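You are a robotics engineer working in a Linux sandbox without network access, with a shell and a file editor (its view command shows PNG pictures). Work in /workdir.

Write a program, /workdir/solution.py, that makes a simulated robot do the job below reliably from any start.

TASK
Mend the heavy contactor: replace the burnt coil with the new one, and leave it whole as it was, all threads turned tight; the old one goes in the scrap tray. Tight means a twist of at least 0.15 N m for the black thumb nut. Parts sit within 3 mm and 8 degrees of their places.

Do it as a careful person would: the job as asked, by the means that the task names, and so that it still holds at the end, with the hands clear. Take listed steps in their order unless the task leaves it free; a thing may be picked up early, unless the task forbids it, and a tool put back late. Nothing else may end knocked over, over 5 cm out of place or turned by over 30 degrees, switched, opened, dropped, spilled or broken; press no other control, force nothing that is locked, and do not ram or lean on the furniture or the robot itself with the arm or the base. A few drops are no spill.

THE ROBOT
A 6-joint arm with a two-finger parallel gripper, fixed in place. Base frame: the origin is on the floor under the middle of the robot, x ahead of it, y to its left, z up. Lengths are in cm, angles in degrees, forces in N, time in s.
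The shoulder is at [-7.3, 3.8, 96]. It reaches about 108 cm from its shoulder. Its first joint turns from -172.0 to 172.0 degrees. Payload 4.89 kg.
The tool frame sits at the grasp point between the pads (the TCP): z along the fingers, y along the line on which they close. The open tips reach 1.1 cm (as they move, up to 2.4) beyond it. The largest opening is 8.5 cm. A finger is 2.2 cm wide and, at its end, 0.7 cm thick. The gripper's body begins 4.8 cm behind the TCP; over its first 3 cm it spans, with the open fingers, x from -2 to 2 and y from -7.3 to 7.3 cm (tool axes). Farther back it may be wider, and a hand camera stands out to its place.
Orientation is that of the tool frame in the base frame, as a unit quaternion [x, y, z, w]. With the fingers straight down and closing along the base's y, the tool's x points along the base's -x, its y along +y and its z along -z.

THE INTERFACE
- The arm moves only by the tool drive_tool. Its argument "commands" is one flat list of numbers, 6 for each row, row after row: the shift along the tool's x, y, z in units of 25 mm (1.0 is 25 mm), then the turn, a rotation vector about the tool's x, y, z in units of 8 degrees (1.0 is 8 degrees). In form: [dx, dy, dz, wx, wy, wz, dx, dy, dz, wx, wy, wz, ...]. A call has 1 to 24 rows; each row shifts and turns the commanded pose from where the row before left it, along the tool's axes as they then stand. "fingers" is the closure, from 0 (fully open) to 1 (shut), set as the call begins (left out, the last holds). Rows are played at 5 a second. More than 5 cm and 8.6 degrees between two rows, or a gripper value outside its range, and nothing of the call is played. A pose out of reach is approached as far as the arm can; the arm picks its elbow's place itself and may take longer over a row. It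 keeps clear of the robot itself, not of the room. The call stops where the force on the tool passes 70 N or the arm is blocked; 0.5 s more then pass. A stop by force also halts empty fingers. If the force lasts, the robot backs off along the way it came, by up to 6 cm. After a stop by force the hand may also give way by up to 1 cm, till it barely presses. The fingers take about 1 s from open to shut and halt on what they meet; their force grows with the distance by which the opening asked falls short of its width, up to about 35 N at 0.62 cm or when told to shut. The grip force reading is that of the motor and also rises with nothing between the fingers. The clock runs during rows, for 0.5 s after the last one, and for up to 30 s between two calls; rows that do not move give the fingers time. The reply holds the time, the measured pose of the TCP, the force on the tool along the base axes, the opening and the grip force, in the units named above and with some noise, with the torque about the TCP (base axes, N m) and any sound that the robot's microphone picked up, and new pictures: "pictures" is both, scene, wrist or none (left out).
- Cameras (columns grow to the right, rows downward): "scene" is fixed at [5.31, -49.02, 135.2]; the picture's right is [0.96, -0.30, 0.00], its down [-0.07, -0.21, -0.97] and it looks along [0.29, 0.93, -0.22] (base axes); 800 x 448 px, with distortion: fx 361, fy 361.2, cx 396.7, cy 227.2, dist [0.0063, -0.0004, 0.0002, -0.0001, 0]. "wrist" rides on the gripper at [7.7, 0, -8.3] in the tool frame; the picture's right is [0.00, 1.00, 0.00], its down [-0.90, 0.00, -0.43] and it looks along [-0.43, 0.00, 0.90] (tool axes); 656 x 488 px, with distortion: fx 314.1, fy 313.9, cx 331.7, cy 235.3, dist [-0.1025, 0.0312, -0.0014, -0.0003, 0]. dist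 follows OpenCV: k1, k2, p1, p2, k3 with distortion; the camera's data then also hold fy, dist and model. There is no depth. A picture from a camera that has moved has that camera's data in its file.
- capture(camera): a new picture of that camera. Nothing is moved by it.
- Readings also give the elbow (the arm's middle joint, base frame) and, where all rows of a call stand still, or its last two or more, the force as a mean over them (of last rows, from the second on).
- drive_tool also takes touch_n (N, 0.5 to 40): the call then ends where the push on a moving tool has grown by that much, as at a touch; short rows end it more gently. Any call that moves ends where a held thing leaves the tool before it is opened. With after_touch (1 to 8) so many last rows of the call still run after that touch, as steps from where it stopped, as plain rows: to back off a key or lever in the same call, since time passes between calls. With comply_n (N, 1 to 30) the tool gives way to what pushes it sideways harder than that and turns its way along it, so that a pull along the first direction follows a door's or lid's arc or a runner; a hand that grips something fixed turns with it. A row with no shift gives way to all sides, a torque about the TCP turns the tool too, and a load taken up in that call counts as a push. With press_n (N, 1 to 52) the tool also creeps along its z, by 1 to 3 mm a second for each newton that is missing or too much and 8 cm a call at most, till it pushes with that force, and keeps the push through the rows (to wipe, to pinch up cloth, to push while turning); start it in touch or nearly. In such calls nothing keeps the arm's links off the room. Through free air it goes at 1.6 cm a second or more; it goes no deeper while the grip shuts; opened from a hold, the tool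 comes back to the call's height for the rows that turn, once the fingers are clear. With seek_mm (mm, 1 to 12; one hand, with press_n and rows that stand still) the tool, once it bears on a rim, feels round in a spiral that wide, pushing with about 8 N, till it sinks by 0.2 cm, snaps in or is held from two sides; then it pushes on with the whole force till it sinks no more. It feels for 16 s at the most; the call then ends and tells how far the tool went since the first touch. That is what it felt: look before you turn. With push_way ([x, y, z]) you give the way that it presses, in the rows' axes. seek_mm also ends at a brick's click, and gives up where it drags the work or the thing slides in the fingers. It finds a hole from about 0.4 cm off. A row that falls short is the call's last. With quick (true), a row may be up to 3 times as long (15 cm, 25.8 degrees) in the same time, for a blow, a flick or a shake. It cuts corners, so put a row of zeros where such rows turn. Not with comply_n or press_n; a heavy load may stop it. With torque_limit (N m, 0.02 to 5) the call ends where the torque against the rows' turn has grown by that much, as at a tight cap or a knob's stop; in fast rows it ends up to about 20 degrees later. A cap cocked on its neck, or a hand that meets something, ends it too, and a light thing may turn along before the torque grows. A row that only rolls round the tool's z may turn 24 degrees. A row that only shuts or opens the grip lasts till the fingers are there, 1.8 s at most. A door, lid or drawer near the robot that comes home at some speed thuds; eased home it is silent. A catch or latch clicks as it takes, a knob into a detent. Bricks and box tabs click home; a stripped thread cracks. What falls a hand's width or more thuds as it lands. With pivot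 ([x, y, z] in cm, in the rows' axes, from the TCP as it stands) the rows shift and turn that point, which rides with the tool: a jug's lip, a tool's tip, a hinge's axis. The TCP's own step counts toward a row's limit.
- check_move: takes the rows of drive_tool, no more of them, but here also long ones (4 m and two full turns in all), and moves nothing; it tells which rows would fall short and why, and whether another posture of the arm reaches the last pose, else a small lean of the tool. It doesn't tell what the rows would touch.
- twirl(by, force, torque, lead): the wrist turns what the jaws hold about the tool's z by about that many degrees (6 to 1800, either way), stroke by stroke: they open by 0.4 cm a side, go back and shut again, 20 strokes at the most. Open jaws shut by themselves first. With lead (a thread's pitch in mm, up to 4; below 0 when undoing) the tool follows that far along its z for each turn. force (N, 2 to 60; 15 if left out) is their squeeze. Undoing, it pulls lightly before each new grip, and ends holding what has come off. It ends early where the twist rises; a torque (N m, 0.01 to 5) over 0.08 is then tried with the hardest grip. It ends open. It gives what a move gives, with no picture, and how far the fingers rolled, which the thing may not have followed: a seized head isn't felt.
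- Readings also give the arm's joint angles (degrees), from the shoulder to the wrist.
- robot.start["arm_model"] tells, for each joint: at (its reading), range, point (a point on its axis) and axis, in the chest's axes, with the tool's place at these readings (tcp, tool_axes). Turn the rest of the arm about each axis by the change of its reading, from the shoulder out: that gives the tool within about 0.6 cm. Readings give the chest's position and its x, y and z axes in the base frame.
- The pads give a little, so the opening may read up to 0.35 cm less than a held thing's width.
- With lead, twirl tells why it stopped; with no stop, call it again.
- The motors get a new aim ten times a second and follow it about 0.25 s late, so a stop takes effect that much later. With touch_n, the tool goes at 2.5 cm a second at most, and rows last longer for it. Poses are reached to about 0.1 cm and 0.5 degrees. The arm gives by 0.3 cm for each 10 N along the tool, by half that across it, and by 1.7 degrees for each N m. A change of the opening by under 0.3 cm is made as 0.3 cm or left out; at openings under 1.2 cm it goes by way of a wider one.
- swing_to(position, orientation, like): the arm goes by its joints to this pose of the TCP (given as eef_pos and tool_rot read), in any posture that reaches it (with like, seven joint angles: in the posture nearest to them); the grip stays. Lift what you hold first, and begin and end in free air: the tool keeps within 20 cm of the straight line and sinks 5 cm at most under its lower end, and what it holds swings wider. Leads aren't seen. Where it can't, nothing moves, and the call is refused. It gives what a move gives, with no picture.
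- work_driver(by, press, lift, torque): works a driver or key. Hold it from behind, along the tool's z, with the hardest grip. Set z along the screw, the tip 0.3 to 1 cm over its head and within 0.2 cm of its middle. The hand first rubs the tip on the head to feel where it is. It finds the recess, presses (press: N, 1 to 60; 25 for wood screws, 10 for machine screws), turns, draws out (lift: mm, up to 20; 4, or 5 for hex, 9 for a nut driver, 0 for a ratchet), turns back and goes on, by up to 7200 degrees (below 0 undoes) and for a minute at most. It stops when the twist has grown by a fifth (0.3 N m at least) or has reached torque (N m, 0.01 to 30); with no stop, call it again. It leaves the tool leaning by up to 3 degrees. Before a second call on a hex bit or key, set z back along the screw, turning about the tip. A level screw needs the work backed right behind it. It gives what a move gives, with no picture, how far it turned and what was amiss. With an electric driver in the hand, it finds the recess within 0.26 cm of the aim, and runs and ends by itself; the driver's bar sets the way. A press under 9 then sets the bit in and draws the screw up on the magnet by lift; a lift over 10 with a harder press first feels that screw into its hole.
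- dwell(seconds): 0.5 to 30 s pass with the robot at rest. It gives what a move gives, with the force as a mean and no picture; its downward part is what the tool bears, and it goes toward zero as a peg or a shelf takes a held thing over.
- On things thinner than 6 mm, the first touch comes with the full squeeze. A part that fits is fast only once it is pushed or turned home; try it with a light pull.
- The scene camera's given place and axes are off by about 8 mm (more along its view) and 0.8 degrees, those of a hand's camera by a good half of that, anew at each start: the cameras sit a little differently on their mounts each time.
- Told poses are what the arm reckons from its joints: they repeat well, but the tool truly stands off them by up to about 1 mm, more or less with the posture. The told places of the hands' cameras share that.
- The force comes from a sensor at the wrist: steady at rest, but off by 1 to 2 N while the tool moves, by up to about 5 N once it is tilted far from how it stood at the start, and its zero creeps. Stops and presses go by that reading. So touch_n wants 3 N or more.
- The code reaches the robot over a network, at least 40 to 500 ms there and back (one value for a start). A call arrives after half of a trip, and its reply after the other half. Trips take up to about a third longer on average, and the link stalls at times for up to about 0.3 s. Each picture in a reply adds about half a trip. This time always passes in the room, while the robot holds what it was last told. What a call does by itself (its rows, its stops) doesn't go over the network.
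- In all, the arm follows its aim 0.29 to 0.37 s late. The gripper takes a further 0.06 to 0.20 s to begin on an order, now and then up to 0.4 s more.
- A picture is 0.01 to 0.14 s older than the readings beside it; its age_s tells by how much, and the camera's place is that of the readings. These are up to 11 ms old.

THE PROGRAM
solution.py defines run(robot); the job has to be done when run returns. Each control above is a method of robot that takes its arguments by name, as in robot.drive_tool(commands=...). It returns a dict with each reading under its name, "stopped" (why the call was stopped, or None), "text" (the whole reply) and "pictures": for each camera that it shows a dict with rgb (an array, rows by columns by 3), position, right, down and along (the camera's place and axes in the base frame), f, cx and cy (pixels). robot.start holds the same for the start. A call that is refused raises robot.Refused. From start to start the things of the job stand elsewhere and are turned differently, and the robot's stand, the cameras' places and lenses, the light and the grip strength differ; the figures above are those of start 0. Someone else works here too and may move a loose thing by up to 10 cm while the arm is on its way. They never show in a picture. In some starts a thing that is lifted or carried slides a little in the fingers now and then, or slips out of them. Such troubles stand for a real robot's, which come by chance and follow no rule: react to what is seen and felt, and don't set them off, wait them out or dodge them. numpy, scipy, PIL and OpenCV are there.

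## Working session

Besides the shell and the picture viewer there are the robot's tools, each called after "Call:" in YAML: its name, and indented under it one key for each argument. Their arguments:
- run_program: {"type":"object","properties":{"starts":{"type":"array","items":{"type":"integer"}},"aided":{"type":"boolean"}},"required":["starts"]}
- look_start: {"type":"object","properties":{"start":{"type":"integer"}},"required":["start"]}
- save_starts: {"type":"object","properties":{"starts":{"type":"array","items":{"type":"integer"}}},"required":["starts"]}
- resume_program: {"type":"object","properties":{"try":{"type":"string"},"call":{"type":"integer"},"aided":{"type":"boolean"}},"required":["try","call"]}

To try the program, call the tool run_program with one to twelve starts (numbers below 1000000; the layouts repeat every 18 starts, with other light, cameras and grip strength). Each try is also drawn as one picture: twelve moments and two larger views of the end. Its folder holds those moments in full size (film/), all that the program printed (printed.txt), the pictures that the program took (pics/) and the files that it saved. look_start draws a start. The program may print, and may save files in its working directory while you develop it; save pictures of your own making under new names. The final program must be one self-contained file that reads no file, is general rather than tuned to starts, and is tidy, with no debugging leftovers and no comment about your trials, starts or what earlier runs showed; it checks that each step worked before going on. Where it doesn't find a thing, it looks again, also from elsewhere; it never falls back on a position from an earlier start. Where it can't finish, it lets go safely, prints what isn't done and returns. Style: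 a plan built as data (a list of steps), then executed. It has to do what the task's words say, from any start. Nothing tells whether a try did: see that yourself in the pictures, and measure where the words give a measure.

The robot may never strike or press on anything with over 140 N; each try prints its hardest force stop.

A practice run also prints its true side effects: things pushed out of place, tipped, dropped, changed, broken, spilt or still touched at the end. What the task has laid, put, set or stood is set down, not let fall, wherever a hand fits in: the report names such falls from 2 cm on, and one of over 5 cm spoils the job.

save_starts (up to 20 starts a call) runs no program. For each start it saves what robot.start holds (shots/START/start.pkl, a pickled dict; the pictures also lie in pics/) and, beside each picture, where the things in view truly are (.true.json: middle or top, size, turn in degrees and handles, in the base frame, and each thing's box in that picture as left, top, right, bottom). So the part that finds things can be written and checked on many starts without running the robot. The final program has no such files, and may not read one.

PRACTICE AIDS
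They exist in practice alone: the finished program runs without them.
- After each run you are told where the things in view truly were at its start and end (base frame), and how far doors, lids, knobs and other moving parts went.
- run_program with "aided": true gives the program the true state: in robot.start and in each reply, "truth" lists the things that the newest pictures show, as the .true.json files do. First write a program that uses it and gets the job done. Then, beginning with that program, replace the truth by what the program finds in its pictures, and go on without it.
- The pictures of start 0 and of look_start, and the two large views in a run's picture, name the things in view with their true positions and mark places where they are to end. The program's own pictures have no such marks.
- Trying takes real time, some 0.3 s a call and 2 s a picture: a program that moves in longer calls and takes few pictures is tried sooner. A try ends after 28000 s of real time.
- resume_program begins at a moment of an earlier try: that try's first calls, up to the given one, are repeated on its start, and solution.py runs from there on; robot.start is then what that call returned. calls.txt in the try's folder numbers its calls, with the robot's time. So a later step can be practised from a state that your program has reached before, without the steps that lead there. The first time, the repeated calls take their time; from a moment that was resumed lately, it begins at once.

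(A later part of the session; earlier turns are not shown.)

```bash
cd /workdir && cat src/b_vis.py src/c_arm.py
```

```text
# ------------------------------------------------------------------------------------------ vision

CAMERA_PLACE = (7.7, 0, -8.3)


class View:
    """A wrist picture. `mount` is the camera's shared, slowly learnt offset from its told place."""

    def __init__(self, picture, tool, opening, mount):
        self.lens, self.tool, self.mount = picture, tool, mount
        self.hand = (hand_shape(opening), tool)
        self.told = pose(apply(tool, CAMERA_PLACE))
        self.told[:3, :3] = Rotation.from_matrix(np.array([picture[k] for k in ('right', 'down', 'along')]).T).as_matrix()
        self.rgb = cv2.GaussianBlur(np.asarray(picture['rgb'], np.float32), (0, 0), 0.6)
        self.height, self.width = self.rgb.shape[:2]

    def camera(self, mount=None):
        return self.told @ nudged(np.eye(4), self.mount if mount is None else mount)

    def eye(self):
        return self.camera()[:3, 3]

    def project(self, points, mount=None):
        camera, lens = self.camera(mount), self.lens
        local = (points - camera[:3, 3]) @ camera[:3, :3]
        x, y = np.moveaxis(np.clip(local[..., :2] / np.maximum(local[..., 2:], 1e-3), -2, 2), -1, 0)
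        k1, k2, p1, p2, k3 = lens['dist']
        r2 = x * x + y * y
        gain = 1 + r2 * (k1 + r2 * (k2 + r2 * k3))
        return np.stack([lens['f'] * (x * gain + 2 * p1 * x * y + p2 * (r2 + 2 * x * x)) + lens['cx'],
                         lens['fy'] * (y * gain + 2 * p2 * x * y + p1 * (r2 + 2 * y * y)) + lens['cy']], -1)

    def holds(self, pixels, margin=4):
        return ((pixels > margin) & (pixels < [self.width - margin, self.height - margin])).all(-1)

    def shown(self, shape, where, others=(), unframed=False):
        """The indices of the shape's edge samples that this view shows, or would but for its frame and the hand."""
        sight = apply(np.linalg.inv(where), self.eye()) - shape.place
        face, flank = (sight * shape.face).sum(1) > 0, (sight * shape.flank).sum(1) > 0
        points = apply(where, shape.place)
        index = np.flatnonzero(np.where(shape.rounded, face != flank, face | flank) & (unframed | self.holds(self.project(points))))
        return index[~blocked(points[index], self.eye(), [(shape, where), *others] + [self.hand] * (not unframed))]

    def edge_distances(self, known=()):
        """For each of eight directions, each pixel's distance to an edge that runs that way.
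        Edges that lie on the known things are left out."""
        scale = 100 / np.sqrt(self.rgb.mean(2, keepdims=True) + 30)
        gx, gy = (cv2.Sobel(self.rgb, cv2.CV_32F, *order, scale=0.125) * scale for order in ((1, 0), (0, 1)))
        angle = np.arctan2(2 * (gx * gy).sum(2), (gx * gx - gy * gy).sum(2)) / 2
        strength = np.sqrt((gx * gx + gy * gy).sum(2))
        edges = cv2.Canny(np.int16(strength * np.cos(angle)), np.int16(strength * np.sin(angle)), 110, 170, L2gradient=True)
        for shape, where in known:
            index = self.shown(shape, where, [thing for thing in known if thing[1] is not where])
            ends = [self.project(apply(where, shape.place[index] + s * EDGE_STEP * shape.way[index])) for s in (-1, 1)]
            cv2.polylines(edges, np.int32(np.round(np.stack(ends, 1))), False, 0, 3)
        distances = [cv2.distanceTransform(np.uint8((edges == 0) | (np.abs(wrap(np.degrees(angle) - 22.5 * i, 180)) > 22)),
                                           cv2.DIST_L2, 3) for i in range(8)]
        return np.array(distances)

    def match(self, shape, poses, distances, slack):
        """How well the shape's edges match the picture's at each of the poses, to within `slack` cm."""
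        index = np.unique(np.random.default_rng(0).integers(len(shape.place), size=260))
        scores = []
        for stack in np.array_split(poses, len(poses) // 1000 + 1):
            sight = np.einsum('pi,pij->pj', self.eye() - stack[:, :3, 3], stack[:, :3, :3])
            face, flank = (sight @ n.T > (n * shape.place[index]).sum(1) for n in (shape.face[index], shape.flank[index]))
            pixels = self.project(apply(stack, shape.place[index]))
            way = self.project(apply(stack, shape.place[index] + 0.01 * shape.way[index])) - pixels
            counts = np.where(shape.rounded[index], face != flank, face | flank) & self.holds(pixels)
            column, row = np.moveaxis(np.int32(pixels + 0.5) * counts[..., None], -1, 0)
            normal = np.int32(np.round(np.arctan2(way[..., 0], -way[..., 1]) * 8 / np.pi))
            reach = slack * self.lens['f'] / np.linalg.norm(sight, axis=1, keepdims=True)
            near, across = (np.exp(-(distances[(normal + k) % 8, row, column] / reach) ** 2) for k in (0, 4))
            scores.append(((near - 0.4 * across) * counts).sum(1) / (counts.sum(1) + 10))
        return np.concatenate(scores)

    def ray(self, pixels):
        lens = self.lens
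        matrix = np.array([[lens['f'], 0, lens['cx']], [0, lens['fy'], lens['cy']], [0, 0, 1]], float)
        flat = cv2.undistortPoints(np.reshape(pixels, (-1, 1, 2)).astype(float), matrix, np.array(lens['dist'], float))
        return np.pad(flat[:, 0], ((0, 0), (0, 1)), constant_values=1) @ self.camera()[:3, :3].T

    def dark_spots(self, count):
        """Pixels in the middle of the most marked dark round spots of about a thumb nut's size."""
        grey = np.log(self.rgb.max(2) + 30)
        depth = cv2.GaussianBlur(grey, (0, 0), 13) - cv2.GaussianBlur(cv2.medianBlur(grey, 5), (0, 0), 5.5)
        rows, columns = np.nonzero(depth >= cv2.dilate(depth, np.ones((13, 13))))
        best = np.argsort(-depth[rows, columns])[:count]
        return np.stack([columns[best], rows[best]], 1)

    def find_edges(self, shape, where, others, reach):
        """For each shown sample: the nearest strong edge across it, within `reach` pixels."""
        index = self.shown(shape, where, others)
        pixels = self.project(apply(where, shape.place[index]))
        way = self.project(apply(where, shape.place[index] + 0.01 * shape.way[index])) - pixels
        way /= np.linalg.norm(way, axis=1, keepdims=True) + 1e-9
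        inward = np.stack([way[:, 1], -way[:, 0]], 1)
        if not len(index):
            return index, pixels, inward, np.zeros(0)
        steps = span(reach + 1, 0.5)
        across = pixels[:, None] + steps[:, None] * inward[:, None]
        profile = sum(sample(self.rgb, across + slide * way[:, None]) for slide in (-1.2, 0, 1.2)) / 3
        slope = profile[:, 2:] - profile[:, :-2]
        strength = np.linalg.norm(slope, axis=2) / np.sqrt(profile[:, 1:-1].mean(2) + 30)
        strength *= shape.tone[index, None] * slope.sum(2) >= 0
        before, here, after = strength[:, :-2], strength[:, 1:-1], strength[:, 2:]
        merit = np.minimum(here, 2.0) * (here >= before) * (here > after) * np.exp(-(steps[2:-2] / reach) ** 2)
        best = np.arange(len(index)), merit.argmax(1)
        bend = np.minimum(before[best] - 2 * here[best] + after[best], -1e-6)
        offset = steps[2:-2][best[1]] + 0.25 * np.clip((before[best] - after[best]) / bend, -1, 1)
        weight = np.clip((here[best] - 0.5) / 1.0, 0, 1) * (merit[best] > 0)
        return index, pixels + offset[:, None] * inward, inward, weight


def sample(image, pixels):
    return cv2.remap(image, pixels.astype(np.float32), None, cv2.INTER_LINEAR, borderMode=cv2.BORDER_REPLICATE)


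def refine(shape, where, views, others, freedom, reaches=(5, 3, 2, 1.5)):
    """Fit the pose to the edges. `freedom` gives the spread allowed to each of the six changes of
    the pose; six more entries let the camera's mount change too."""
    freedom = np.array(freedom, float)
    mount = views[0].mount
    start_mount, free = mount.copy(), np.flatnonzero(freedom)
    change = np.zeros(12)
    for reach in reaches:
        found = [view.find_edges(shape, nudged(where, change[:6]), others, reach) for view in views]

        def misfit(values):
            change[free] = values * freedom[free]
            points = apply(nudged(where, change[:6]), shape.place)
            misses = [((view.project(points[index], start_mount + change[6:]) - edge) * inward).sum(1) * weight
                    for view, (index, edge, inward, weight) in zip(views, found)]
            return np.concatenate([*misses, 0.3 * values])

        misfit(least_squares(misfit, change[free] / freedom[free], loss='cauchy', f_scale=reach / 3, max_nfev=8).x)
        mount[:] = start_mount + change[6:]
    return nudged(where, change[:6])


def agreement(shape, where, views, others):
    """The share of the shown edge samples that have an edge right under them, and their number."""
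    hits = []
    for view in views:
        index, edge, inward, weight = view.find_edges(shape, where, others, 2)
        misses = ((view.project(apply(where, shape.place[index])) - edge) * inward).sum(1)
        hits.append(np.minimum(2 * weight, 1) * np.exp(-(misses / 1.3) ** 4))
    hits = np.concatenate(hits)
    return hits.sum() / max(len(hits), 1), len(hits)


def best_matches(shape, poses, views, known, slack, count):
    """The best of the poses that differ from each other, each improved by a short random search."""
    maps = [view.edge_distances(known) for view in views]

    def score(stack, slack):
        return sum(view.match(shape, stack, distances, slack) for view, distances in zip(views, maps))

    scores, chosen = score(poses, slack), []
    for _ in range(count):
        best = poses[scores.argmax()]
        chosen.append(best)
        scores[(np.linalg.norm(poses[:, :3, 3] - best[:3, 3], axis=1) < 1.5) & (np.abs(poses[:, :3, :3] - best[:3, :3]).max((1, 2)) < 0.3)] = -9
    return chosen


def find_contactor(view):
    """The pose of the whole contactor in a picture from afar, or None. Its two nuts give the guesses."""
    rays = view.ray(view.dark_spots(70))
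    rays /= -rays[:, 2:]
    guesses = []
    for a, b in itertools.combinations(rays, 2):
        depth = (STUDS[1] - STUDS[0]) / np.linalg.norm(a - b)
        if 22 < depth < 48:
            guesses.append(pose(view.eye() + depth * (a + b) / 2 - 11.5 * Z, heading(a - b)))
    if not guesses:
        return None
    changes = grid(span(0.5, 0.5), span(0.5, 0.5), span(1.0, 1.0), [0], [0], span(3, 3))
    poses = np.concatenate([nudged(guess, changes) for guess in guesses])
    fits = [refine(WHOLE, guess, [view], [], [1, 1, 1, 0, 0, 4]) for guess in best_matches(WHOLE, poses, [view], [], 0.4, 5)]
    marks = [agreement(WHOLE, fit, [view], [])[0] for fit in fits]
    return fits[np.argmax(marks)] if max(marks) > 0.62 else None


def calibrate(rough, views):
    """The contactor's pose and the camera's mount, from views of it from all sides."""
    changes = grid(span(2, 0.25), span(2, 0.25), span(1.5, 0.75), [0], [0], [0])
    fits = [refine(WHOLE, best_matches(WHOLE, nudged(rough, changes), [view], [], 0.25, 1)[0], [view], [], [1, 1, 1, 0, 0, 2])
            for view in views]
    system = np.vstack([np.hstack([np.eye(3), -view.told[:3, :3]]) for view in views] + [0.05 * np.eye(6)[3:]])
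    solved = np.linalg.lstsq(system, np.concatenate([fit[:3, 3] for fit in fits] + [np.zeros(3)]), rcond=None)[0]
    views[0].mount[:3] += solved[3:]
    where = shifted(fits[0], solved[:3] - fits[0][:3, 3])
    return refine(WHOLE, where, views, [], [1, 1, 0, 0, 0, 2] + [0.5] * 6, (6, 4, 3, 2, 1.5))


class BenchMap:
    """Where the bench top around the contactor is bare, in the contactor's frame."""

    CELL, CORNER, COUNT = 0.5, np.array([-36.0, -28.0]), (145, 105)

    def __init__(self, frame, views, things):
        self.frame = frame
        self.cells = np.pad(self.CORNER + self.CELL * grid(*map(range, self.COUNT)), ((0, 0), (0, 1)))
        points = apply(frame, self.cells)
        gap = gaps(points + 0.3 * Z, things)
        bare = np.zeros(len(points), bool)
        for view in views:
            pixels = view.project(points)
            shown = view.holds(pixels) & ~blocked(points, view.eye(), [view.hand, *things])
            colour = np.log(sample(cv2.GaussianBlur(view.rgb, (0, 0), 1.5), pixels[None])[0] + 8)
            red, green, blue = (colour - np.median(colour[shown & (gap > 2) & (gap < 5)], axis=0)).T
            bare |= shown & (np.abs(red - green) < 0.06) & (np.abs(green - blue - 0.03) < 0.09) & (np.abs(green + 0.15) < 0.5)
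        bare = np.uint8(bare | (gap < 2)).reshape(self.COUNT)
        self.to_rim = self.signed_distance(bare)
        standing = np.uint8((bare == 0) & (self.cells[:, 1] > 5).reshape(self.COUNT))
        self.to_standing = self.signed_distance(1 - cv2.morphologyEx(standing, cv2.MORPH_OPEN, np.ones((4, 4))))

    def signed_distance(self, mask):
        return self.CELL * (cv2.distanceTransform(mask, cv2.DIST_L2, 5) - cv2.distanceTransform(1 - mask, cv2.DIST_L2, 5))

    def read(self, layer, points):
        """A layer's values under points given in the base frame."""
        local = (points - self.frame[:3, 3]) @ self.frame[:3, :2]
        index = np.clip(np.int32(np.round((local - self.CORNER) / self.CELL)), 0, np.array(self.COUNT) - 1)
        return np.reshape(layer, self.COUNT)[index[..., 0], index[..., 1]]


# --------------------------------------------------------------------------------------------- arm

FULL_OPENING = 8.5


class Unfinished(Exception):
    """The job cannot go on."""


def pointing_down(place, yaw, pitch=0.0):
    """A tool pose with the fingers down and the camera looking along `yaw`; `pitch` lowers the camera."""
    return pose(place, yaw, 180 - pitch)


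def lean_and_yaw(tool):
    """A tool pose as a turn about the vertical and then a lean (a level rotation vector)."""
    axis = np.cross(-Z, tool[:3, 2])
    lean = axis / max(np.linalg.norm(axis), 1e-9) * np.degrees(np.arctan2(np.linalg.norm(axis), -tool[2, 2]))
    return lean, heading(Rotation.from_rotvec(-lean, degrees=True).apply(-tool[:3, 0]))


class Arm:
    """Drives the tool along lists of poses and keeps track of the pose last commanded."""

    def __init__(self, robot):
        self.robot, self.mount = robot, np.zeros(6)
        model = robot.start['arm_model']
        points, axes = np.array(model['point']), np.array(model['axis'])
        self.shoulder = points[0] + robot.start['chest position']
        self.stretch = sum(np.linalg.norm(np.cross(points[a] - points[b], axes[1])) for a, b in ((1, 3), (3, 4)))
        self.side_offset = (points[6] - points[0]) @ axes[1]
        self.wrist_length = abs((points[6] - points[4]) @ axes[5])
        self.tool_length = abs((model['tcp'] - points[5]) @ axes[6])
        self.note(robot.start)
        self.aim = self.tool

    def note(self, reply):
        self.reply, self.opening = reply, reply['gripper_width']
        self.tool = pose(reply['eef_pos'])
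        self.tool[:3, :3] = Rotation.from_quat(reply['tool_rot']).as_matrix()

    def posture(self, tool):
        """For a tool pose: the first and last joints' angles, the reach to spare, and the wrist's joints."""
        outer = tool[:3, 3] - self.tool_length * tool[:3, 2]
        out = outer - self.shoulder
        first = heading(out) - np.degrees(np.arcsin(min(1, self.side_offset / np.hypot(*out[:2]))))
        link = np.cross(tool[:3, 2], along(first + 90))
        link /= np.linalg.norm(link)
        inner = outer - self.wrist_length * link
        spare = self.stretch - np.hypot((inner - self.shoulder) @ along(first), inner[2] - self.shoulder[2])
        return first, heading([-link @ tool[:3, 0], link @ tool[:3, 1]]), spare, np.array([outer, inner])

    def glide(self, start, end, step=4.0):
        """Poses from start to end, turning the way that the last joint's range allows."""
        (lean, yaw), (end_lean, end_yaw) = lean_and_yaw(start), lean_and_yaw(end)
        (first, last, *_), (end_first, end_last, *_) = self.posture(start), self.posture(end)
        turn = end_first - end_last - first + last
        turn += wrap(end_yaw - yaw - turn)
        shift = end[:3, 3] - start[:3, 3]
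        count = int(max(np.linalg.norm(shift) / step, (abs(turn) + np.linalg.norm(end_lean - lean)) / 8)) + 1
        return [nudged(pointing_down(start[:3, 3], yaw + share * turn), [*(share * shift), *(lean + share * (end_lean - lean))])
                for share in np.arange(1, count + 1) / count]

    def follow(self, path, look=False, **options):
        """Drive through the poses; tells whether the tool got to the last one."""
        path = [self.aim, *path] + [path[-1]] * (2 if look else 0)
        changes = [np.linalg.inv(a) @ b for a, b in zip(path, path[1:])]
        rows = [[*(c[:3, 3] / 2.5), *(Rotation.from_matrix(c[:3, :3]).as_rotvec(degrees=True) / 8)] for c in changes]
        for first in range(0, len(rows), 24):
            pictures = 'wrist' if look and first + 24 >= len(rows) else 'none'
            self.note(self.robot.drive_tool(commands=np.ravel(rows[first:first + 24]).tolist(), pictures=pictures, **options))
            if self.reply['stopped']:
                break
        error = self.tool[:3, 3] - path[-1][:3, 3]
        if self.reply['stopped'] or np.linalg.norm(error) > 1.0:
            nearest = min(path, key=lambda p: np.linalg.norm(p[:3, 3] - self.tool[:3, 3]))
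            on_line = "row's line" in (self.reply['stopped'] or '')
            self.aim = shifted(nearest, (self.tool[2, 3] - nearest[2, 3]) * Z) if on_line else self.tool
            return False
        self.aim = path[-1]
        if look and np.linalg.norm(self.reply['wrist_force']) < 4:
            twist = Rotation.from_matrix(self.tool[:3, :3] @ self.aim[:3, :3].T).as_rotvec(degrees=True)
            self.aim = nudged(self.aim, 0.2 * np.concatenate([error, twist]))
        return True

    def move(self, end, step=4.0, **options):
        return self.follow(self.glide(self.aim, end, step), **options)

    def rise(self, height, step=2.0, **options):
        return self.move(shifted(self.aim, height * Z), step, **options)

    def set_fingers(self, opening, pictures='none'):
        self.note(self.robot.drive_tool(commands=[0.0] * 6, fingers=closure(opening), pictures=pictures))

    def twirl(self, **options):
        self.note(self.robot.twirl(**options))
        self.aim = self.tool

    def view(self):
        """The view that came with the last reply, or else a new one."""
        if 'wrist' not in (self.reply.get('pictures') or {}):
            self.note(self.robot.drive_tool(commands=[0.0] * 6, pictures='wrist'))
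        return View(self.reply['pictures']['wrist'], self.tool, self.opening, self.mount)


def closure(opening):
    return float(np.clip(1 - opening / FULL_OPENING, 0, 1))
```

```bash
cd /workdir && cat src/d_job.py
```

```text
# --------------------------------------------------------------------------------------------- job

NUT_START = 0.6         # how far above its seat a nut rests on the start of the thread
NUT_TORQUE = 0.25       # N m
THREAD_PITCH = 1.0      # mm
TRAVEL_HEIGHT = 14.0    # of the finger tips over the bench, clear of the studs
SEEN = 0.55             # share of a model's edges that must be found in a picture
ATTEMPTS = 8

# Views of the contactor: the TCP's place in its frame and the way that the camera looks.
FAR_VIEWS = [((-10, -3, 26), 90), ((12, -3, 26), 90), ((12, 1, 26), -90), ((-10, 1, 26), -90)]
NEAR_VIEWS = [((0, 1, 19), -90), ((0, 0, 19), 0), ((0, -1, 19), 90), ((0, 0, 19), 180)]
SEAT_WIGGLE = [(0, 0), (0.09, 0), (-0.09, 0), (0, 0.09), (0, -0.09), (0.14, 0.14), (-0.14, -0.14), (0.14, -0.14), (-0.14, 0.14)]

Grasp = collections.namedtuple('Grasp', 'tool width opening target goal')


class Part:
    """A loose thing. `seat` is its place in the contactor; `turns` are the turns that leave it looking the same."""

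    def __init__(self, shape, size, seat=None, turns=(0,)):
        self.shape, self.size, self.seat, self.turns = shape, np.array(size), seat, turns
        self.round = len(turns) > 2
        self.skin = shape.skin(0.7)
        self.pose = self.last_pose = None
        self.doubtful = False

    def middle(self, where):
        return apply(where, self.size[2] / 2 * Z)

    def bottom(self, where):
        return apply(where, self.skin)[..., 2].min(-1)

    def placed(self, where):
        self.pose, self.doubtful = where, False
        self.last_pose = self.last_pose if where is None else where


def make_parts():
    any_turn = tuple(range(0, 360, 45))
    return {
        'left nut': Part(NUT, (2.4, 2.4, 1.4), (STUDS[0], 0, 10.8), any_turn),
        'right nut': Part(NUT, (2.4, 2.4, 1.4), (STUDS[1], 0, 10.8), any_turn),
        'arc cover': Part(COVER, (12, 3, 1.4), (0, 0, 9.4)),
        'terminal head': Part(HEAD, (12, 5.6, 2.4), (0, 0, 7.0)),
        'magnet carrier': Part(CARRIER, (8, 4, 2.8), (0, 0, 5.4)),
        'left spring': Part(SPRING, (1.5, 1.5, 2.2), (PEGS[0], 0, 4.6), any_turn),
        'right spring': Part(SPRING, (1.5, 1.5, 2.2), (PEGS[1], 0, 4.6), any_turn),
        'burnt coil': Part(COIL, (5.8, 4.6, 2.8), (0, 0, 1.8), (0, 180)),
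        'new coil': Part(COIL, (5.8, 4.6, 2.8), (0, 0, 1.8), (0, 180)),
        'scrap tray': Part(TRAY, (12, 10, 2.6), None, (0, 180)),
    }


class Job:
    def __init__(self, robot):
        self.arm = Arm(robot)
        self.parts = make_parts()
        self.tray = self.parts['scrap tray']
        self.frame = self.bench = None
        self.load = self.hold = self.grip_width = None      # the part in the hand, its pose there, its width

    # ---- what is where

    def things(self, *but):
        placed = [part for part in self.parts.values() if part.pose is not None and part not in but]
        return [(BASE, self.frame)] + [(part.shape, part.pose) for part in placed]

    def level(self):
        return self.frame[2, 3]

    def over(self, place, yaw):
        return self.frame @ pointing_down(place, yaw)

    def seat(self, part):
        return self.frame @ pose(part.seat)

    def is_seated(self, part, where, rise=0.25):
        if part.seat is None:
            return False
        error = np.linalg.inv(self.seat(part)) @ where
        rise += NUT_START if part.shape is NUT else 0
        return (np.hypot(*error[:2, 3]) < 0.3 and -0.3 < error[2, 3] < rise and tilt(error) < 6
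                and (part.round or abs(wrap(heading(error[:, 0]), 180)) < 6))

    def has_arrived(self, part, goal):
        if goal == 'seat':
            return self.is_seated(part, part.pose)
        height = part.bottom(part.pose) - self.level()
        if goal == 'tray':
            inside = np.abs(apply(np.linalg.inv(self.tray.pose) @ part.pose, part.skin)[:, :2]) < self.tray.size[:2] / 2
            return inside.all() and height < 0.8 and min(wrap(tilt(part.pose), 90) ** 2, 99) < 64
        return tilt(part.pose) < 5 and height < 0.25 and gaps(apply(part.pose, part.skin), self.things(part)).min() > 0.9

    # ---- looking

    def look(self, target=None, opening=None):
        """Go there, if asked to, and take a view. Parts that it shows to have gone are marked doubtful."""
        if target is not None:
            self.travel(target, opening)
        view = self.arm.view()
        held = [(self.load.shape, view.tool @ self.hold)] if self.load else []
        for part in self.parts.values() if self.bench else ():
            if part.pose is not None and part.pose[2, 3] < self.level() + 1 and np.linalg.norm(part.pose[:3, 3] - view.eye()) < 32:
                share, count = agreement(part.shape, part.pose, [view], self.things(part) + held)
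                part.doubtful |= share < 0.25 and count > 0.8 * len(view.shown(part.shape, part.pose, [], True)) > 0
        return view

    def fit_near(self, part, guess, views, reach):
        """The part's best pose near the guess, at the same height, and its share of edges found."""
        others = self.things(part)
        turn = 0 if part.round and tilt(guess) < 10 else 1
        poses = nudged(guess, grid(span(reach, 0.15), span(reach, 0.15), [0], [0], [0], span(turn * 6 * reach, 2.0)))
        free = 1 if tilt(guess) > 5 or part.bottom(guess) > self.level() + 0.2 and not self.is_seated(part, guess) else 0
        fits = [refine(part.shape, start, views, others, [0.3, 0.3, 0.1 * free, free, free, 2 * turn], (4, 2.5, 1.5))
                for start in best_matches(part.shape, poses, views, others, 0.15, 1)]
        return max(((fit, agreement(part.shape, fit, views, others)[0]) for fit in fits), key=lambda pair: pair[1])

    def confirm(self, part, view, guess, reach, enough=SEEN):
        where, share = self.fit_near(part, guess, [view], reach)
        part.placed(where if share > enough else None)
        return share > enough

    def vantage(self, point, count):
        """The best tool poses for close views of a point, from different sides."""
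        height = max(point[2] + 9, self.level() + TRAVEL_HEIGHT + 1)
        poses = [pointing_down([*point[:2], height] + back * along(yaw), yaw) for back in (0, -4)
                 for yaw in heading(self.frame[:, 0]) + np.arange(0, 360, 45)]
        chosen = []
        for _ in range(count):
            def cost(tool):
                alike = sum(1 + tool[:3, 0] @ other[:3, 0] for other in chosen)
                hidden = blocked(point + grid(*[(-1, 1)] * 2, [0.5]), apply(tool, CAMERA_PLACE), [(BASE, self.frame)]).mean()
                return self.strain(tool) + self.crowding([tool], FULL_OPENING) + alike + 4 * hidden - 0.3 * tool[:3, 0] @ self.arm.aim[:3, 0]
            chosen.append(min(poses, key=cost))
        return chosen

    def resting(self, part, poses):
        """The poses let down (or lifted) until the part rests on what is under it."""
        points = apply(poses, part.skin[np.argsort(part.skin[:, 2], kind='stable')][::max(1, len(part.skin) // 120)])
        ground = np.zeros(len(self.bench.cells))
        cells = apply(self.frame, self.bench.cells)
        for height in np.arange(0.2, 11, 0.2):
            ground[gaps(cells + (height - 0.1) * Z, self.things(part)) < 0] = height
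        lift = (self.bench.read(ground, points) + self.level() - points[..., 2]).max(1)
        poses = poses.copy()
        poses[:, 2, 3] += lift
        return poses

    def guesses(self, part, views, centre, radius, count):
        """Likely poses of the part within the radius, as the views suggest them."""
        cells = apply(self.frame, self.bench.cells)
        wanted = (self.bench.read(self.bench.to_rim, cells) > -3) & (np.linalg.norm((cells - centre)[:, :2], axis=1) < radius)
        wanted &= part.round | (self.bench.cells % 1 == 0).all(1)
        turns = [0] if part.round else np.arange(0, 180, 7.5)
        poses = np.array([pose(yaw=turn) for turn in turns])
        poses = np.concatenate([pose(cell) @ poses for cell in cells[wanted]])
        poses = self.resting(part, poses)
        starts = best_matches(part.shape, poses, views, self.things(part), 0.3 if part.round else 0.5, 3 * count)
        fits = sorted((self.fit_near(part, start, views, 0.75) for start in starts), key=lambda pair: -pair[1])
        return [fit for fit, share in fits[:count] if share > 0.3]

    def search(self, part):
        """Look for a part, first where it was last, then all over the bench. Tells whether it was found."""
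        part.placed(None)
        for radius in (14, 60, 60):
            centre = (self.frame if part.last_pose is None else part.last_pose)[:3, 3]
            spots = self.vantage(centre, 2) if radius < 20 else [self.over(*entry) for entry in FAR_VIEWS]
            views = [self.look(self.within_reach(shifted(spot, (6 if radius < 20 else 0) * Z)), FULL_OPENING) for spot in spots]
            if self.inspect(part, self.guesses(part, views, centre, radius, 3)):
                return True
        return False

    def inspect(self, part, guesses):
        """Look closely at each guess until one proves to be the part."""
        for guess in guesses:
            views = [self.look(self.within_reach(spot), FULL_OPENING) for spot in self.vantage(part.middle(guess), 2)]
            where, share = self.fit_near(part, guess, views, 1.0)
            if share > SEEN:
                if not part.round and part.last_pose is not None and where[:3, 0] @ part.last_pose[:3, 0] < 0:
                    where = where @ pose(yaw=180)
                part.placed(where)
                return True
        return False

    def catch_up(self, part):
        """Find the part if its place is unknown, and whatever else has been moved."""
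        if (part.pose is None or part.doubtful) and not self.search(part):
            raise Unfinished('the part is nowhere to be seen')
        for other in self.parts.values():
            if other.doubtful and not self.search(other):
                other.placed(other.last_pose)

    # ---- getting about

    def strain(self, tool):
        """A cost for poses near the ends of the arm's reach or of its last joint's range."""
        _, last, spare, joints = self.arm.posture(tool)
        return (max(0, 3 - spare) + 200 * (spare < 0.6) + 200 * (abs(last) > 168)
                + 200 * (joints[:, 2].min() < self.level() + 8))

    def within_reach(self, tool):
        while self.arm.posture(tool)[2] < 1.5:
            tool = shifted(tool, -along(heading(tool[:3, 3] - self.arm.shoulder)))
        return tool

    def crowding(self, tools, opening, but=(), cargo=None):
        """A cost for how near the hand comes to things at these poses; over 50 it touches one.
        `cargo` are more points that ride with the tool."""
        points, room = hand_points(round(float(opening), 1))
        if cargo is not None:
            points, room = np.vstack([points, cargo]), np.pad(room, (0, len(cargo)), constant_values=0.5)
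        points, room = apply(np.array(tools), points).reshape(-1, 3), np.tile(room, len(tools))
        height = points[:, 2] - self.level()
        gap = np.minimum(gaps(points, self.things(*but)), height)
        cost = 15 * max(0, (room - gap).max()) + 50 * (gap.min() < 0)
        if self.bench:
            clear = self.bench.read(self.bench.to_standing, points) + 0.15 * height + 99 * (height > 28)
            cost += 3 * max(0, 1 - clear.min())
        return cost

    def route(self, end, opening):
        """The lowest clear way from here to over `end`: the pose to rise to, and the poses from there on."""
        start, cargo, best = self.arm.aim, None, (np.inf, None, None)
        lowest = max(start[2, 3], end[2, 3], self.level() + TRAVEL_HEIGHT + tip_reach(opening))
        if self.load:
            cargo = apply(self.hold, self.load.skin)
            cargo = np.vstack([cargo, cargo + 0.7 * Z])
            lowest = max(start[2, 3], end[2, 3]) + 1.5
        for extra, manner in itertools.product(np.arange(0, 13.0), ('direct', 'turn first', 'turn last', 'by the middle')):
            cost = 0.3 * extra + (0 if manner == 'direct' else 1.5)
            if cost >= best[0]:
                continue
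            first, last = (shifted(tool, (lowest + extra - tool[2, 3]) * Z) for tool in (start, end))
            middle = np.array([*self.frame[:2, 3], lowest + extra])
            stops = {'direct': [], 'turn first': [shifted(last, first[:3, 3] - last[:3, 3])],
                     'turn last': [shifted(first, last[:3, 3] - first[:3, 3])],
                     'by the middle': [shifted(tool, middle - tool[:3, 3]) for tool in (first, last)]}[manner]
            legs = list(zip([first, *stops], [*stops, last]))
            fine = [tool for a, b in legs for tool in self.arm.glide(a, b, 1.0 if self.load else 3.0)]
            cost += self.crowding(fine, opening, cargo=cargo) + 100 * any(self.arm.posture(tool)[2] < 0.3 for tool in fine)
            if cost < best[0]:
                best = cost, first, [tool for a, b in legs for tool in self.arm.glide(a, b, 3.0 if self.load else 4.5)]
        return best[1:]

    def travel(self, end, opening=None):
        """Take the empty hand to a pose, and a picture there."""
        arm = self.arm
        opening = arm.opening if opening is None else opening
        for _ in range(2):
            first, path = self.route(end, max(opening, arm.opening))
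            if first[2, 3] > arm.aim[2, 3] + 2 and arm.aim[2, 3] < self.level() + TRAVEL_HEIGHT:
                arm.move(first, 3.0)
            path = arm.glide(arm.aim, first) + path + [path[-1]] + arm.glide(path[-1], end, 3.0)
            if arm.follow(path, look=True, fingers=closure(opening)):
                return
        raise Unfinished('the arm cannot get to where it should')

    # ---- choosing places and grasps

    def free_spots(self, part, things):
        """Places on the bare bench for the part, standing as in the contactor, best first."""
        cells = apply(self.frame, self.bench.cells)
        room = np.minimum(gaps(cells + 0.3 * Z, things), gaps(cells + 1.7 * Z, things))
        if self.parts['new coil'] is not part and self.parts['new coil'].pose is not None:
            room = np.minimum(room, np.linalg.norm((cells - self.parts['new coil'].pose[:3, 3])[:, :2], axis=1) - 4.5)
        places = self.bench.cells[(self.bench.cells % 1 == 0).all(1)]
        turns = [0] if part.round else [0, 90, -90]
        spots = np.concatenate([self.frame @ nudged(pose(yaw=turn), np.pad(places, ((0, 0), (0, 3)))) for turn in turns])
        outline = apply(spots, filler(*part.size[:2], 0, 0).skin(1.0))
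        to_things, to_rim = (self.bench.read(layer, outline).min(1) for layer in (room, self.bench.to_rim))
        radius = np.linalg.norm((spots[:, :3, 3] - self.arm.shoulder)[:, :2], axis=1)
        cost = (1.5 * np.maximum(0, 3 - to_things) ** 2 + 0.15 * np.maximum(0, (9 if part.round else 6) - to_rim) ** 2
                + 0.15 * np.linalg.norm(spots[:, :3, 3] - self.frame[:3, 3], axis=1) + 0.5 * np.maximum(0, radius - self.arm.stretch)
< truncated lines 275-292 >
...t, goal):
        if goal == 'seat':
            places = [shifted(self.seat(part), (NUT_START if part.shape is NUT else 0) * Z)]
        elif goal == 'tray':
            places = [self.tray.pose @ pose(0.4 * Z, turn) for turn in (0, 90, heading(part.pose[:, 0]) - heading(self.tray.pose[:, 0]))]
        else:
            places = self.parking_spots(part)
        return [place @ pose(yaw=turn) for place in places for turn in part.turns]

    def grips(self, part):
        """Ways to close on the part as it lies: (the tool's pose at its middle, the width, a cost)."""
        axes = part.pose[:3, :3].T
        if not part.round:
            choices = [(sign * axes[i], part.size[i], 3 * (i != 1)) for i in range(3) for sign in (1, -1)
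                       if part.size[i] <= 8 and abs(axes[i, 2]) < 0.5]
        else:
            choices = [(np.cross(axes[2], along(heading(self.frame[:, 0]) + turn)), part.size[0], 0.2 * (turn % 180 > 0))
                       for turn in part.turns]
        for (across, width, cost), pitch in itertools.product(choices, (0, 8, -8, 16, -16)):
            across = across / np.linalg.norm(across)
            ahead = np.cross(across, -Z) / np.linalg.norm(np.cross(across, -Z))
            tool = pose(part.middle(part.pose))
            tool[:3, :3] = np.array([ahead, across, np.cross(ahead, across)]).T
            yield tool @ pose(pitch=-pitch), width, cost

    def reach_in(self, part, tool, width, target):
        """The tool pose with the pads as deep on the part as the ground allows, here and at the target."""
        extent = np.abs(tool[:3, 2] @ part.pose[:3, :3]) @ part.size / 2
        tool = tool @ pose((min(extent - 0.25, 1.0) - tip_reach(width)) * Z)
        corners = grid((-1.15, 1.15), (-width / 2 - 0.8, width / 2 + 0.8), [tip_reach(width)])
        for where in (part.pose, target):
            carry = where @ np.linalg.inv(part.pose)
            lack = part.bottom(where) + 0.25 - apply(carry @ tool, corners)[:, 2].min()
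            tool = shifted(tool, max(0, lack) * carry[2, :3])
        return tool

    def choose_grasp(self, part, goal):
        """The easiest way to take the part and to set it down at its goal, or failing that on the bench."""
        for goal in dict.fromkeys([goal, 'bench']):
            options = []
            for (rank, target), (tool, width, cost) in itertools.product(enumerate(self.targets(part, goal)), self.grips(part)):
                tool = self.reach_in(part, tool, width, target)
                release = target @ np.linalg.inv(part.pose) @ tool
                leans = [180 - tilt(hand) for hand in (tool, release)]
                lasts = [self.arm.posture(hand)[1] for hand in (self.arm.aim, tool, release)]
                cost += (0.1 * sum(leans) + 0.002 * abs(lasts[1] - lasts[0]) + 0.012 * abs(lasts[2] - lasts[1])
                         + 0.3 * (rank // len(part.turns)) + self.strain(tool) + self.strain(release))
                if goal == 'seat':
                    cost += 99 * (leans[1] > 4 or abs(release[:3, 1] @ self.frame[:3, 1]) < 0.98 and part.shape is not NUT)
                options.append((cost, tool, release, width, target))
            best = (50, None)
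            for cost, tool, release, width, target in sorted(options, key=lambda option: option[0]):
                for play, extra in ((1.6, 0), (0.7, 1)):
                    if cost + extra < best[0]:
                        opening = min(width + play, FULL_OPENING)
                        total = (cost + extra + self.crowding([shifted(tool, up * Z) for up in (0, 2, 5)], opening, [part])
                                 + self.crowding([shifted(release, up * Z) for up in (0, 2, 5)], min(width + 0.8, FULL_OPENING), [part]))
                        if total < best[0]:
                            best = total, Grasp(tool, width, opening, target, goal)
            if best[1]:
                return best[1]
        raise Unfinished('the part lies where the hand cannot take it')

    # ---- handling

    def is_holding(self):
        return self.arm.opening > self.grip_width - 0.45

    def let_go(self):
        """Open the fingers a little and draw the hand up."""
        self.arm.set_fingers(min(self.grip_width + 0.8, FULL_OPENING))
        self.load.last_pose = self.arm.tool @ self.hold
        self.load = None
        self.arm.rise(6, look=True)

    def pick(self, part, grasp):
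        """Take the part, looking at it on the way. Tells whether it is in the hand."""
        arm, planned = self.arm, part.pose
        view = self.look(shifted(grasp.tool, 5.5 * Z), grasp.opening)
        if not self.confirm(part, view, planned, 1.5):
            return False
        if np.abs(apply(part.pose, part.skin) - apply(planned, part.skin)).max() > 0.5:
            return False
        tool = part.pose @ np.linalg.inv(planned) @ grasp.tool
        path = arm.glide(arm.aim, shifted(tool, 5 * Z), 0.5) + arm.glide(shifted(tool, 5 * Z), tool, 0.5)
        if not arm.follow(path, look=True, touch_n=6) or not self.confirm(part, arm.view(), part.pose, 0.3, 0.4):
            part.placed(None)
            arm.rise(6)
            return False
        arm.set_fingers(grasp.width - 0.9)
        self.hold = np.linalg.inv(grasp.tool) @ planned
        self.hold[0, 3] += (np.linalg.inv(arm.tool) @ part.pose - self.hold)[0, 3]
        self.load, self.grip_width, seated = part, grasp.width, self.is_seated(part, part.pose)
        part.placed(None)
        if abs(arm.opening - grasp.width) > 0.35:
            self.grip_width = max(arm.opening, grasp.width)
            self.let_go()
            return False
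        return self.unscrew() if seated and part.shape is NUT else True

    def unscrew(self):
        arm = self.arm
        for _ in range(6):
            arm.twirl(by=-1800, force=20, lead=-THREAD_PITCH)
            if arm.opening < self.grip_width + 0.3:
                arm.set_fingers(self.grip_width - 0.9)
                if arm.rise(1.0, 0.4, touch_n=10) or not self.is_holding():
                    return True
        raise Unfinished('the nut does not come off')

    def carry(self, target):
        """Bring the load to over the target. Tells whether it is still in the hand."""
        arm = self.arm
        first, path = self.route(target @ np.linalg.inv(self.hold), self.grip_width)
        return arm.move(first, 2.0) and self.is_holding() and arm.follow(path + [path[-1]]) and self.is_holding()

    def feel_down(self, target, fast):
        """Lower the load till it touches; tells whether it is then at the target's height."""
        arm = self.arm
        tool = target @ np.linalg.inv(self.hold)
        start = shifted(tool, (arm.aim[2, 3] - tool[2, 3]) * Z)
        near = shifted(tool, min(0.5, start[2, 3] - tool[2, 3]) * Z)
        arm.follow(arm.glide(arm.aim, start, 0.3) + arm.glide(start, near, fast) + arm.glide(near, shifted(tool, -0.9 * Z), 0.2), touch_n=7)
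        if self.is_holding() and arm.tool[2, 3] - tool[2, 3] > 0.22:
            self.measure_slide()
        return self.is_holding() and (arm.tool @ self.hold)[2, 3] - target[2, 3] < 0.3

    def measure_slide(self):
        """See how far the load has slid down between the fingers."""
        view, shape = self.arm.view(), self.load.shape
        poses = nudged(view.tool @ self.hold, grid([0], [0], np.arange(-1.8, 0.6, 0.05), [0], [0], [0]))
        start = best_matches(shape, poses, [view], self.things(), 0.08, 1)[0]
        fit = refine(shape, start, [view], self.things(), [0.02, 0.02, 0.2, 0, 0, 0], (3, 2))
        if agreement(shape, fit, [view], self.things())[0] > 0.4:
            self.hold = np.linalg.inv(view.tool) @ shifted(view.tool @ self.hold, (fit - view.tool @ self.hold)[2, 3] * Z)

    def set_down(self, target, goal):
        """Set the load down at the target, without letting go. Tells whether it rests there."""
        arm = self.arm
        if goal != 'seat':
            height = (arm.aim @ self.hold)[2, 3] - target[2, 3]
            if height > 5 and not (arm.rise(4 - height, 3.0) and self.is_holding()):
                return False
        for shift in SEAT_WIGGLE if goal == 'seat' else [(0, 0)]:
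            if self.feel_down(shifted(target, self.frame[:3, :2] @ shift), 0.4):
                return True
            if not (self.is_holding() and arm.rise(0.5) and self.is_holding()):
                break
        return False

    def put_aside(self):
        """Get rid of the load safely, on a free spot of the bench."""
        part = self.load
        for spot in itertools.islice(self.free_spots(part, self.things()), 0, 60, 20):
            spot = min((spot @ pose(yaw=turn) for turn in (0, 180)), key=lambda s: self.strain(s @ np.linalg.inv(self.hold))
                       + self.crowding([s @ np.linalg.inv(self.hold)], self.grip_width + 0.8))
            if not self.is_holding() or self.carry(spot) and self.set_down(spot, 'bench'):
                break
        self.let_go()

    def bring(self, name, goal):
        """Get a part to its goal, whatever happens to it on the way, and see that it is there."""
        part = self.parts[name]
        for _ in range(ATTEMPTS):
            self.catch_up(part)
            if self.has_arrived(part, goal):
                return
            grasp = self.choose_grasp(part, goal)
            if not self.pick(part, grasp):
                continue
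            if self.carry(grasp.target) and self.set_down(grasp.target, grasp.goal):
                self.let_go()
                self.confirm(part, self.look(), shifted(part.last_pose, (grasp.target - part.last_pose)[2, 3] * Z), 0.6)
            else:
                self.put_aside()
        raise Unfinished('the part would not get to its place')

    # ---- the steps of the plan

    def survey(self, _):
        """Sweep the camera round the robot until it shows the contactor."""
        arm = self.arm
        bearing, height = heading(arm.aim[:3, 3] - arm.shoulder), max(arm.aim[2, 3], arm.shoulder[2] + 16)
        arm.rise(height - arm.aim[2, 3], fingers=0.0)
        for radius, angle in itertools.product((58, 68, 48), sorted(span(84, 28), key=lambda a: abs(a - 0.65 * bearing))):
            path = [arm.aim]
            for way in np.linspace(heading(arm.aim[:3, 3] - arm.shoulder), angle, 4)[1:]:
                path += arm.glide(path[-1], pointing_down([*arm.shoulder[:2], height] + radius * along(way), way, 8))
            arm.follow(path[1:], look=True)
            found = find_contactor(arm.view())
            if found is not None:
                self.frame = found if found[:3, 1] @ (found[:3, 3] - arm.shoulder) > 0 else found @ pose(yaw=180)
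                return
        raise Unfinished('the contactor is nowhere to be seen')

    def measure(self, _):
        """Fix the contactor's pose and the camera's mount, then map the bench and find the tray and the new coil."""
        arm = self.arm
        for name, part in self.parts.items():
            if part.seat and name != 'new coil':
                part.placed(self.seat(part))
        spots = [self.within_reach(self.over(*entry)) for entry in FAR_VIEWS + NEAR_VIEWS]
        views = [self.look(spot) for spot in spots if abs(arm.posture(spot)[1]) < 172]
        self.frame = calibrate(self.frame, views)
        if agreement(WHOLE, self.frame, views, [])[0] < 0.65:
            raise Unfinished('the contactor does not look as it should')
        top = self.parts['arc cover'].seat[2] + self.parts['arc cover'].size[2]
        yaw = min((0, 180), key=lambda turn: -self.over(Z, turn)[:3, 0] @ arm.aim[:3, 0])
        self.travel(self.over((top + tip_reach(1.0) + 2.5) * Z, yaw), 1.0)
        if arm.rise(-5, 0.2, touch_n=4):
            raise Unfinished('the cover is not where it was seen')
        error = arm.tool[2, 3] - tip_reach(1.0) - top - self.level()
        arm.rise(4)
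        arm.mount[:3] += error * views[0].told[2, :3]
        self.frame = refine(WHOLE, shifted(self.frame, error * Z), views, [], [1, 1, 0, 0, 0, 2] + [0.5] * 6, (2, 1.5))
        for part in self.parts.values():
            if part.pose is not None:
                part.placed(self.seat(part))
        self.bench = BenchMap(self.frame, views, self.things())
        self.bench.to_rim += 4
        for name in ('scrap tray', 'new coil'):
            part = self.parts[name]
            if not (self.inspect(part, self.guesses(part, views[:4], self.frame[:3, 3], 60, 3)) or self.search(part)):
                raise Unfinished(f'the {name} is nowhere to be seen')
        self.bench = BenchMap(self.frame, views, self.things())

    def take_out(self, name):
        self.bring(name, 'bench')

    def scrap(self, name):
        self.bring(name, 'tray')

    def fit(self, name):
        self.bring(name, 'seat')

    def tighten(self, name):
        """Run a nut down its stud and pull it tight."""
        arm, nut = self.arm, self.parts[name]
        yaw = min((0, 180), key=lambda turn: -self.over(Z, turn)[:3, 0] @ arm.aim[:3, 0])
        tool = self.over(np.add(nut.seat, (NUT_START + 0.15 + tip_reach(nut.size[0])) * Z), yaw)
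        self.travel(shifted(tool, 4 * Z), nut.size[0] + 1.2)
        if not arm.move(tool, 0.5, touch_n=6):
            raise Unfinished('something is in the way of the nut')
        for _ in range(6):
            arm.twirl(by=1800, force=20, lead=THREAD_PITCH, torque=NUT_TORQUE)
            if 'torque asked' in (arm.reply['stopped'] or ''):
                arm.rise(6, look=True)
                if self.confirm(nut, self.look(), self.seat(nut), 0.15):
                    return
                break
        raise Unfinished('the nut did not come tight on its seat')

    def withdraw(self, _):
        self.look(self.within_reach(self.over((0, -3, 26), 90)))


PLAN = [
    ('survey', 'contactor'),
    ('measure', 'contactor'),
    ('take_out', 'left nut'),
    ('take_out', 'right nut'),
    ('take_out', 'arc cover'),
    ('take_out', 'terminal head'),
    ('take_out', 'magnet carrier'),
    ('take_out', 'left spring'),
    ('take_out', 'right spring'),
    ('scrap', 'burnt coil'),
    ('fit', 'new coil'),
    ('fit', 'right spring'),
    ('fit', 'left spring'),
    ('fit', 'magnet carrier'),
    ('fit', 'terminal head'),
    ('fit', 'arc cover'),
    ('fit', 'right nut'),
    ('tighten', 'right nut'),
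    ('fit', 'left nut'),
    ('tighten', 'left nut'),
    ('withdraw', 'hand'),
]


def run(robot):
    job = Job(robot)
    for index, (action, subject) in enumerate(PLAN):
        try:
            getattr(job, action)(subject)
        except (Unfinished, robot.Refused) as trouble:
            print(f'Stopped at "{action} {subject}": {trouble}.')
            print('Not done:', '; '.join(' '.join(step) for step in PLAN[index:]))
            if job.load:
                job.put_aside()
            job.arm.rise(5)
            return
    print('The coil is replaced and the contactor is whole and tight again.')
```

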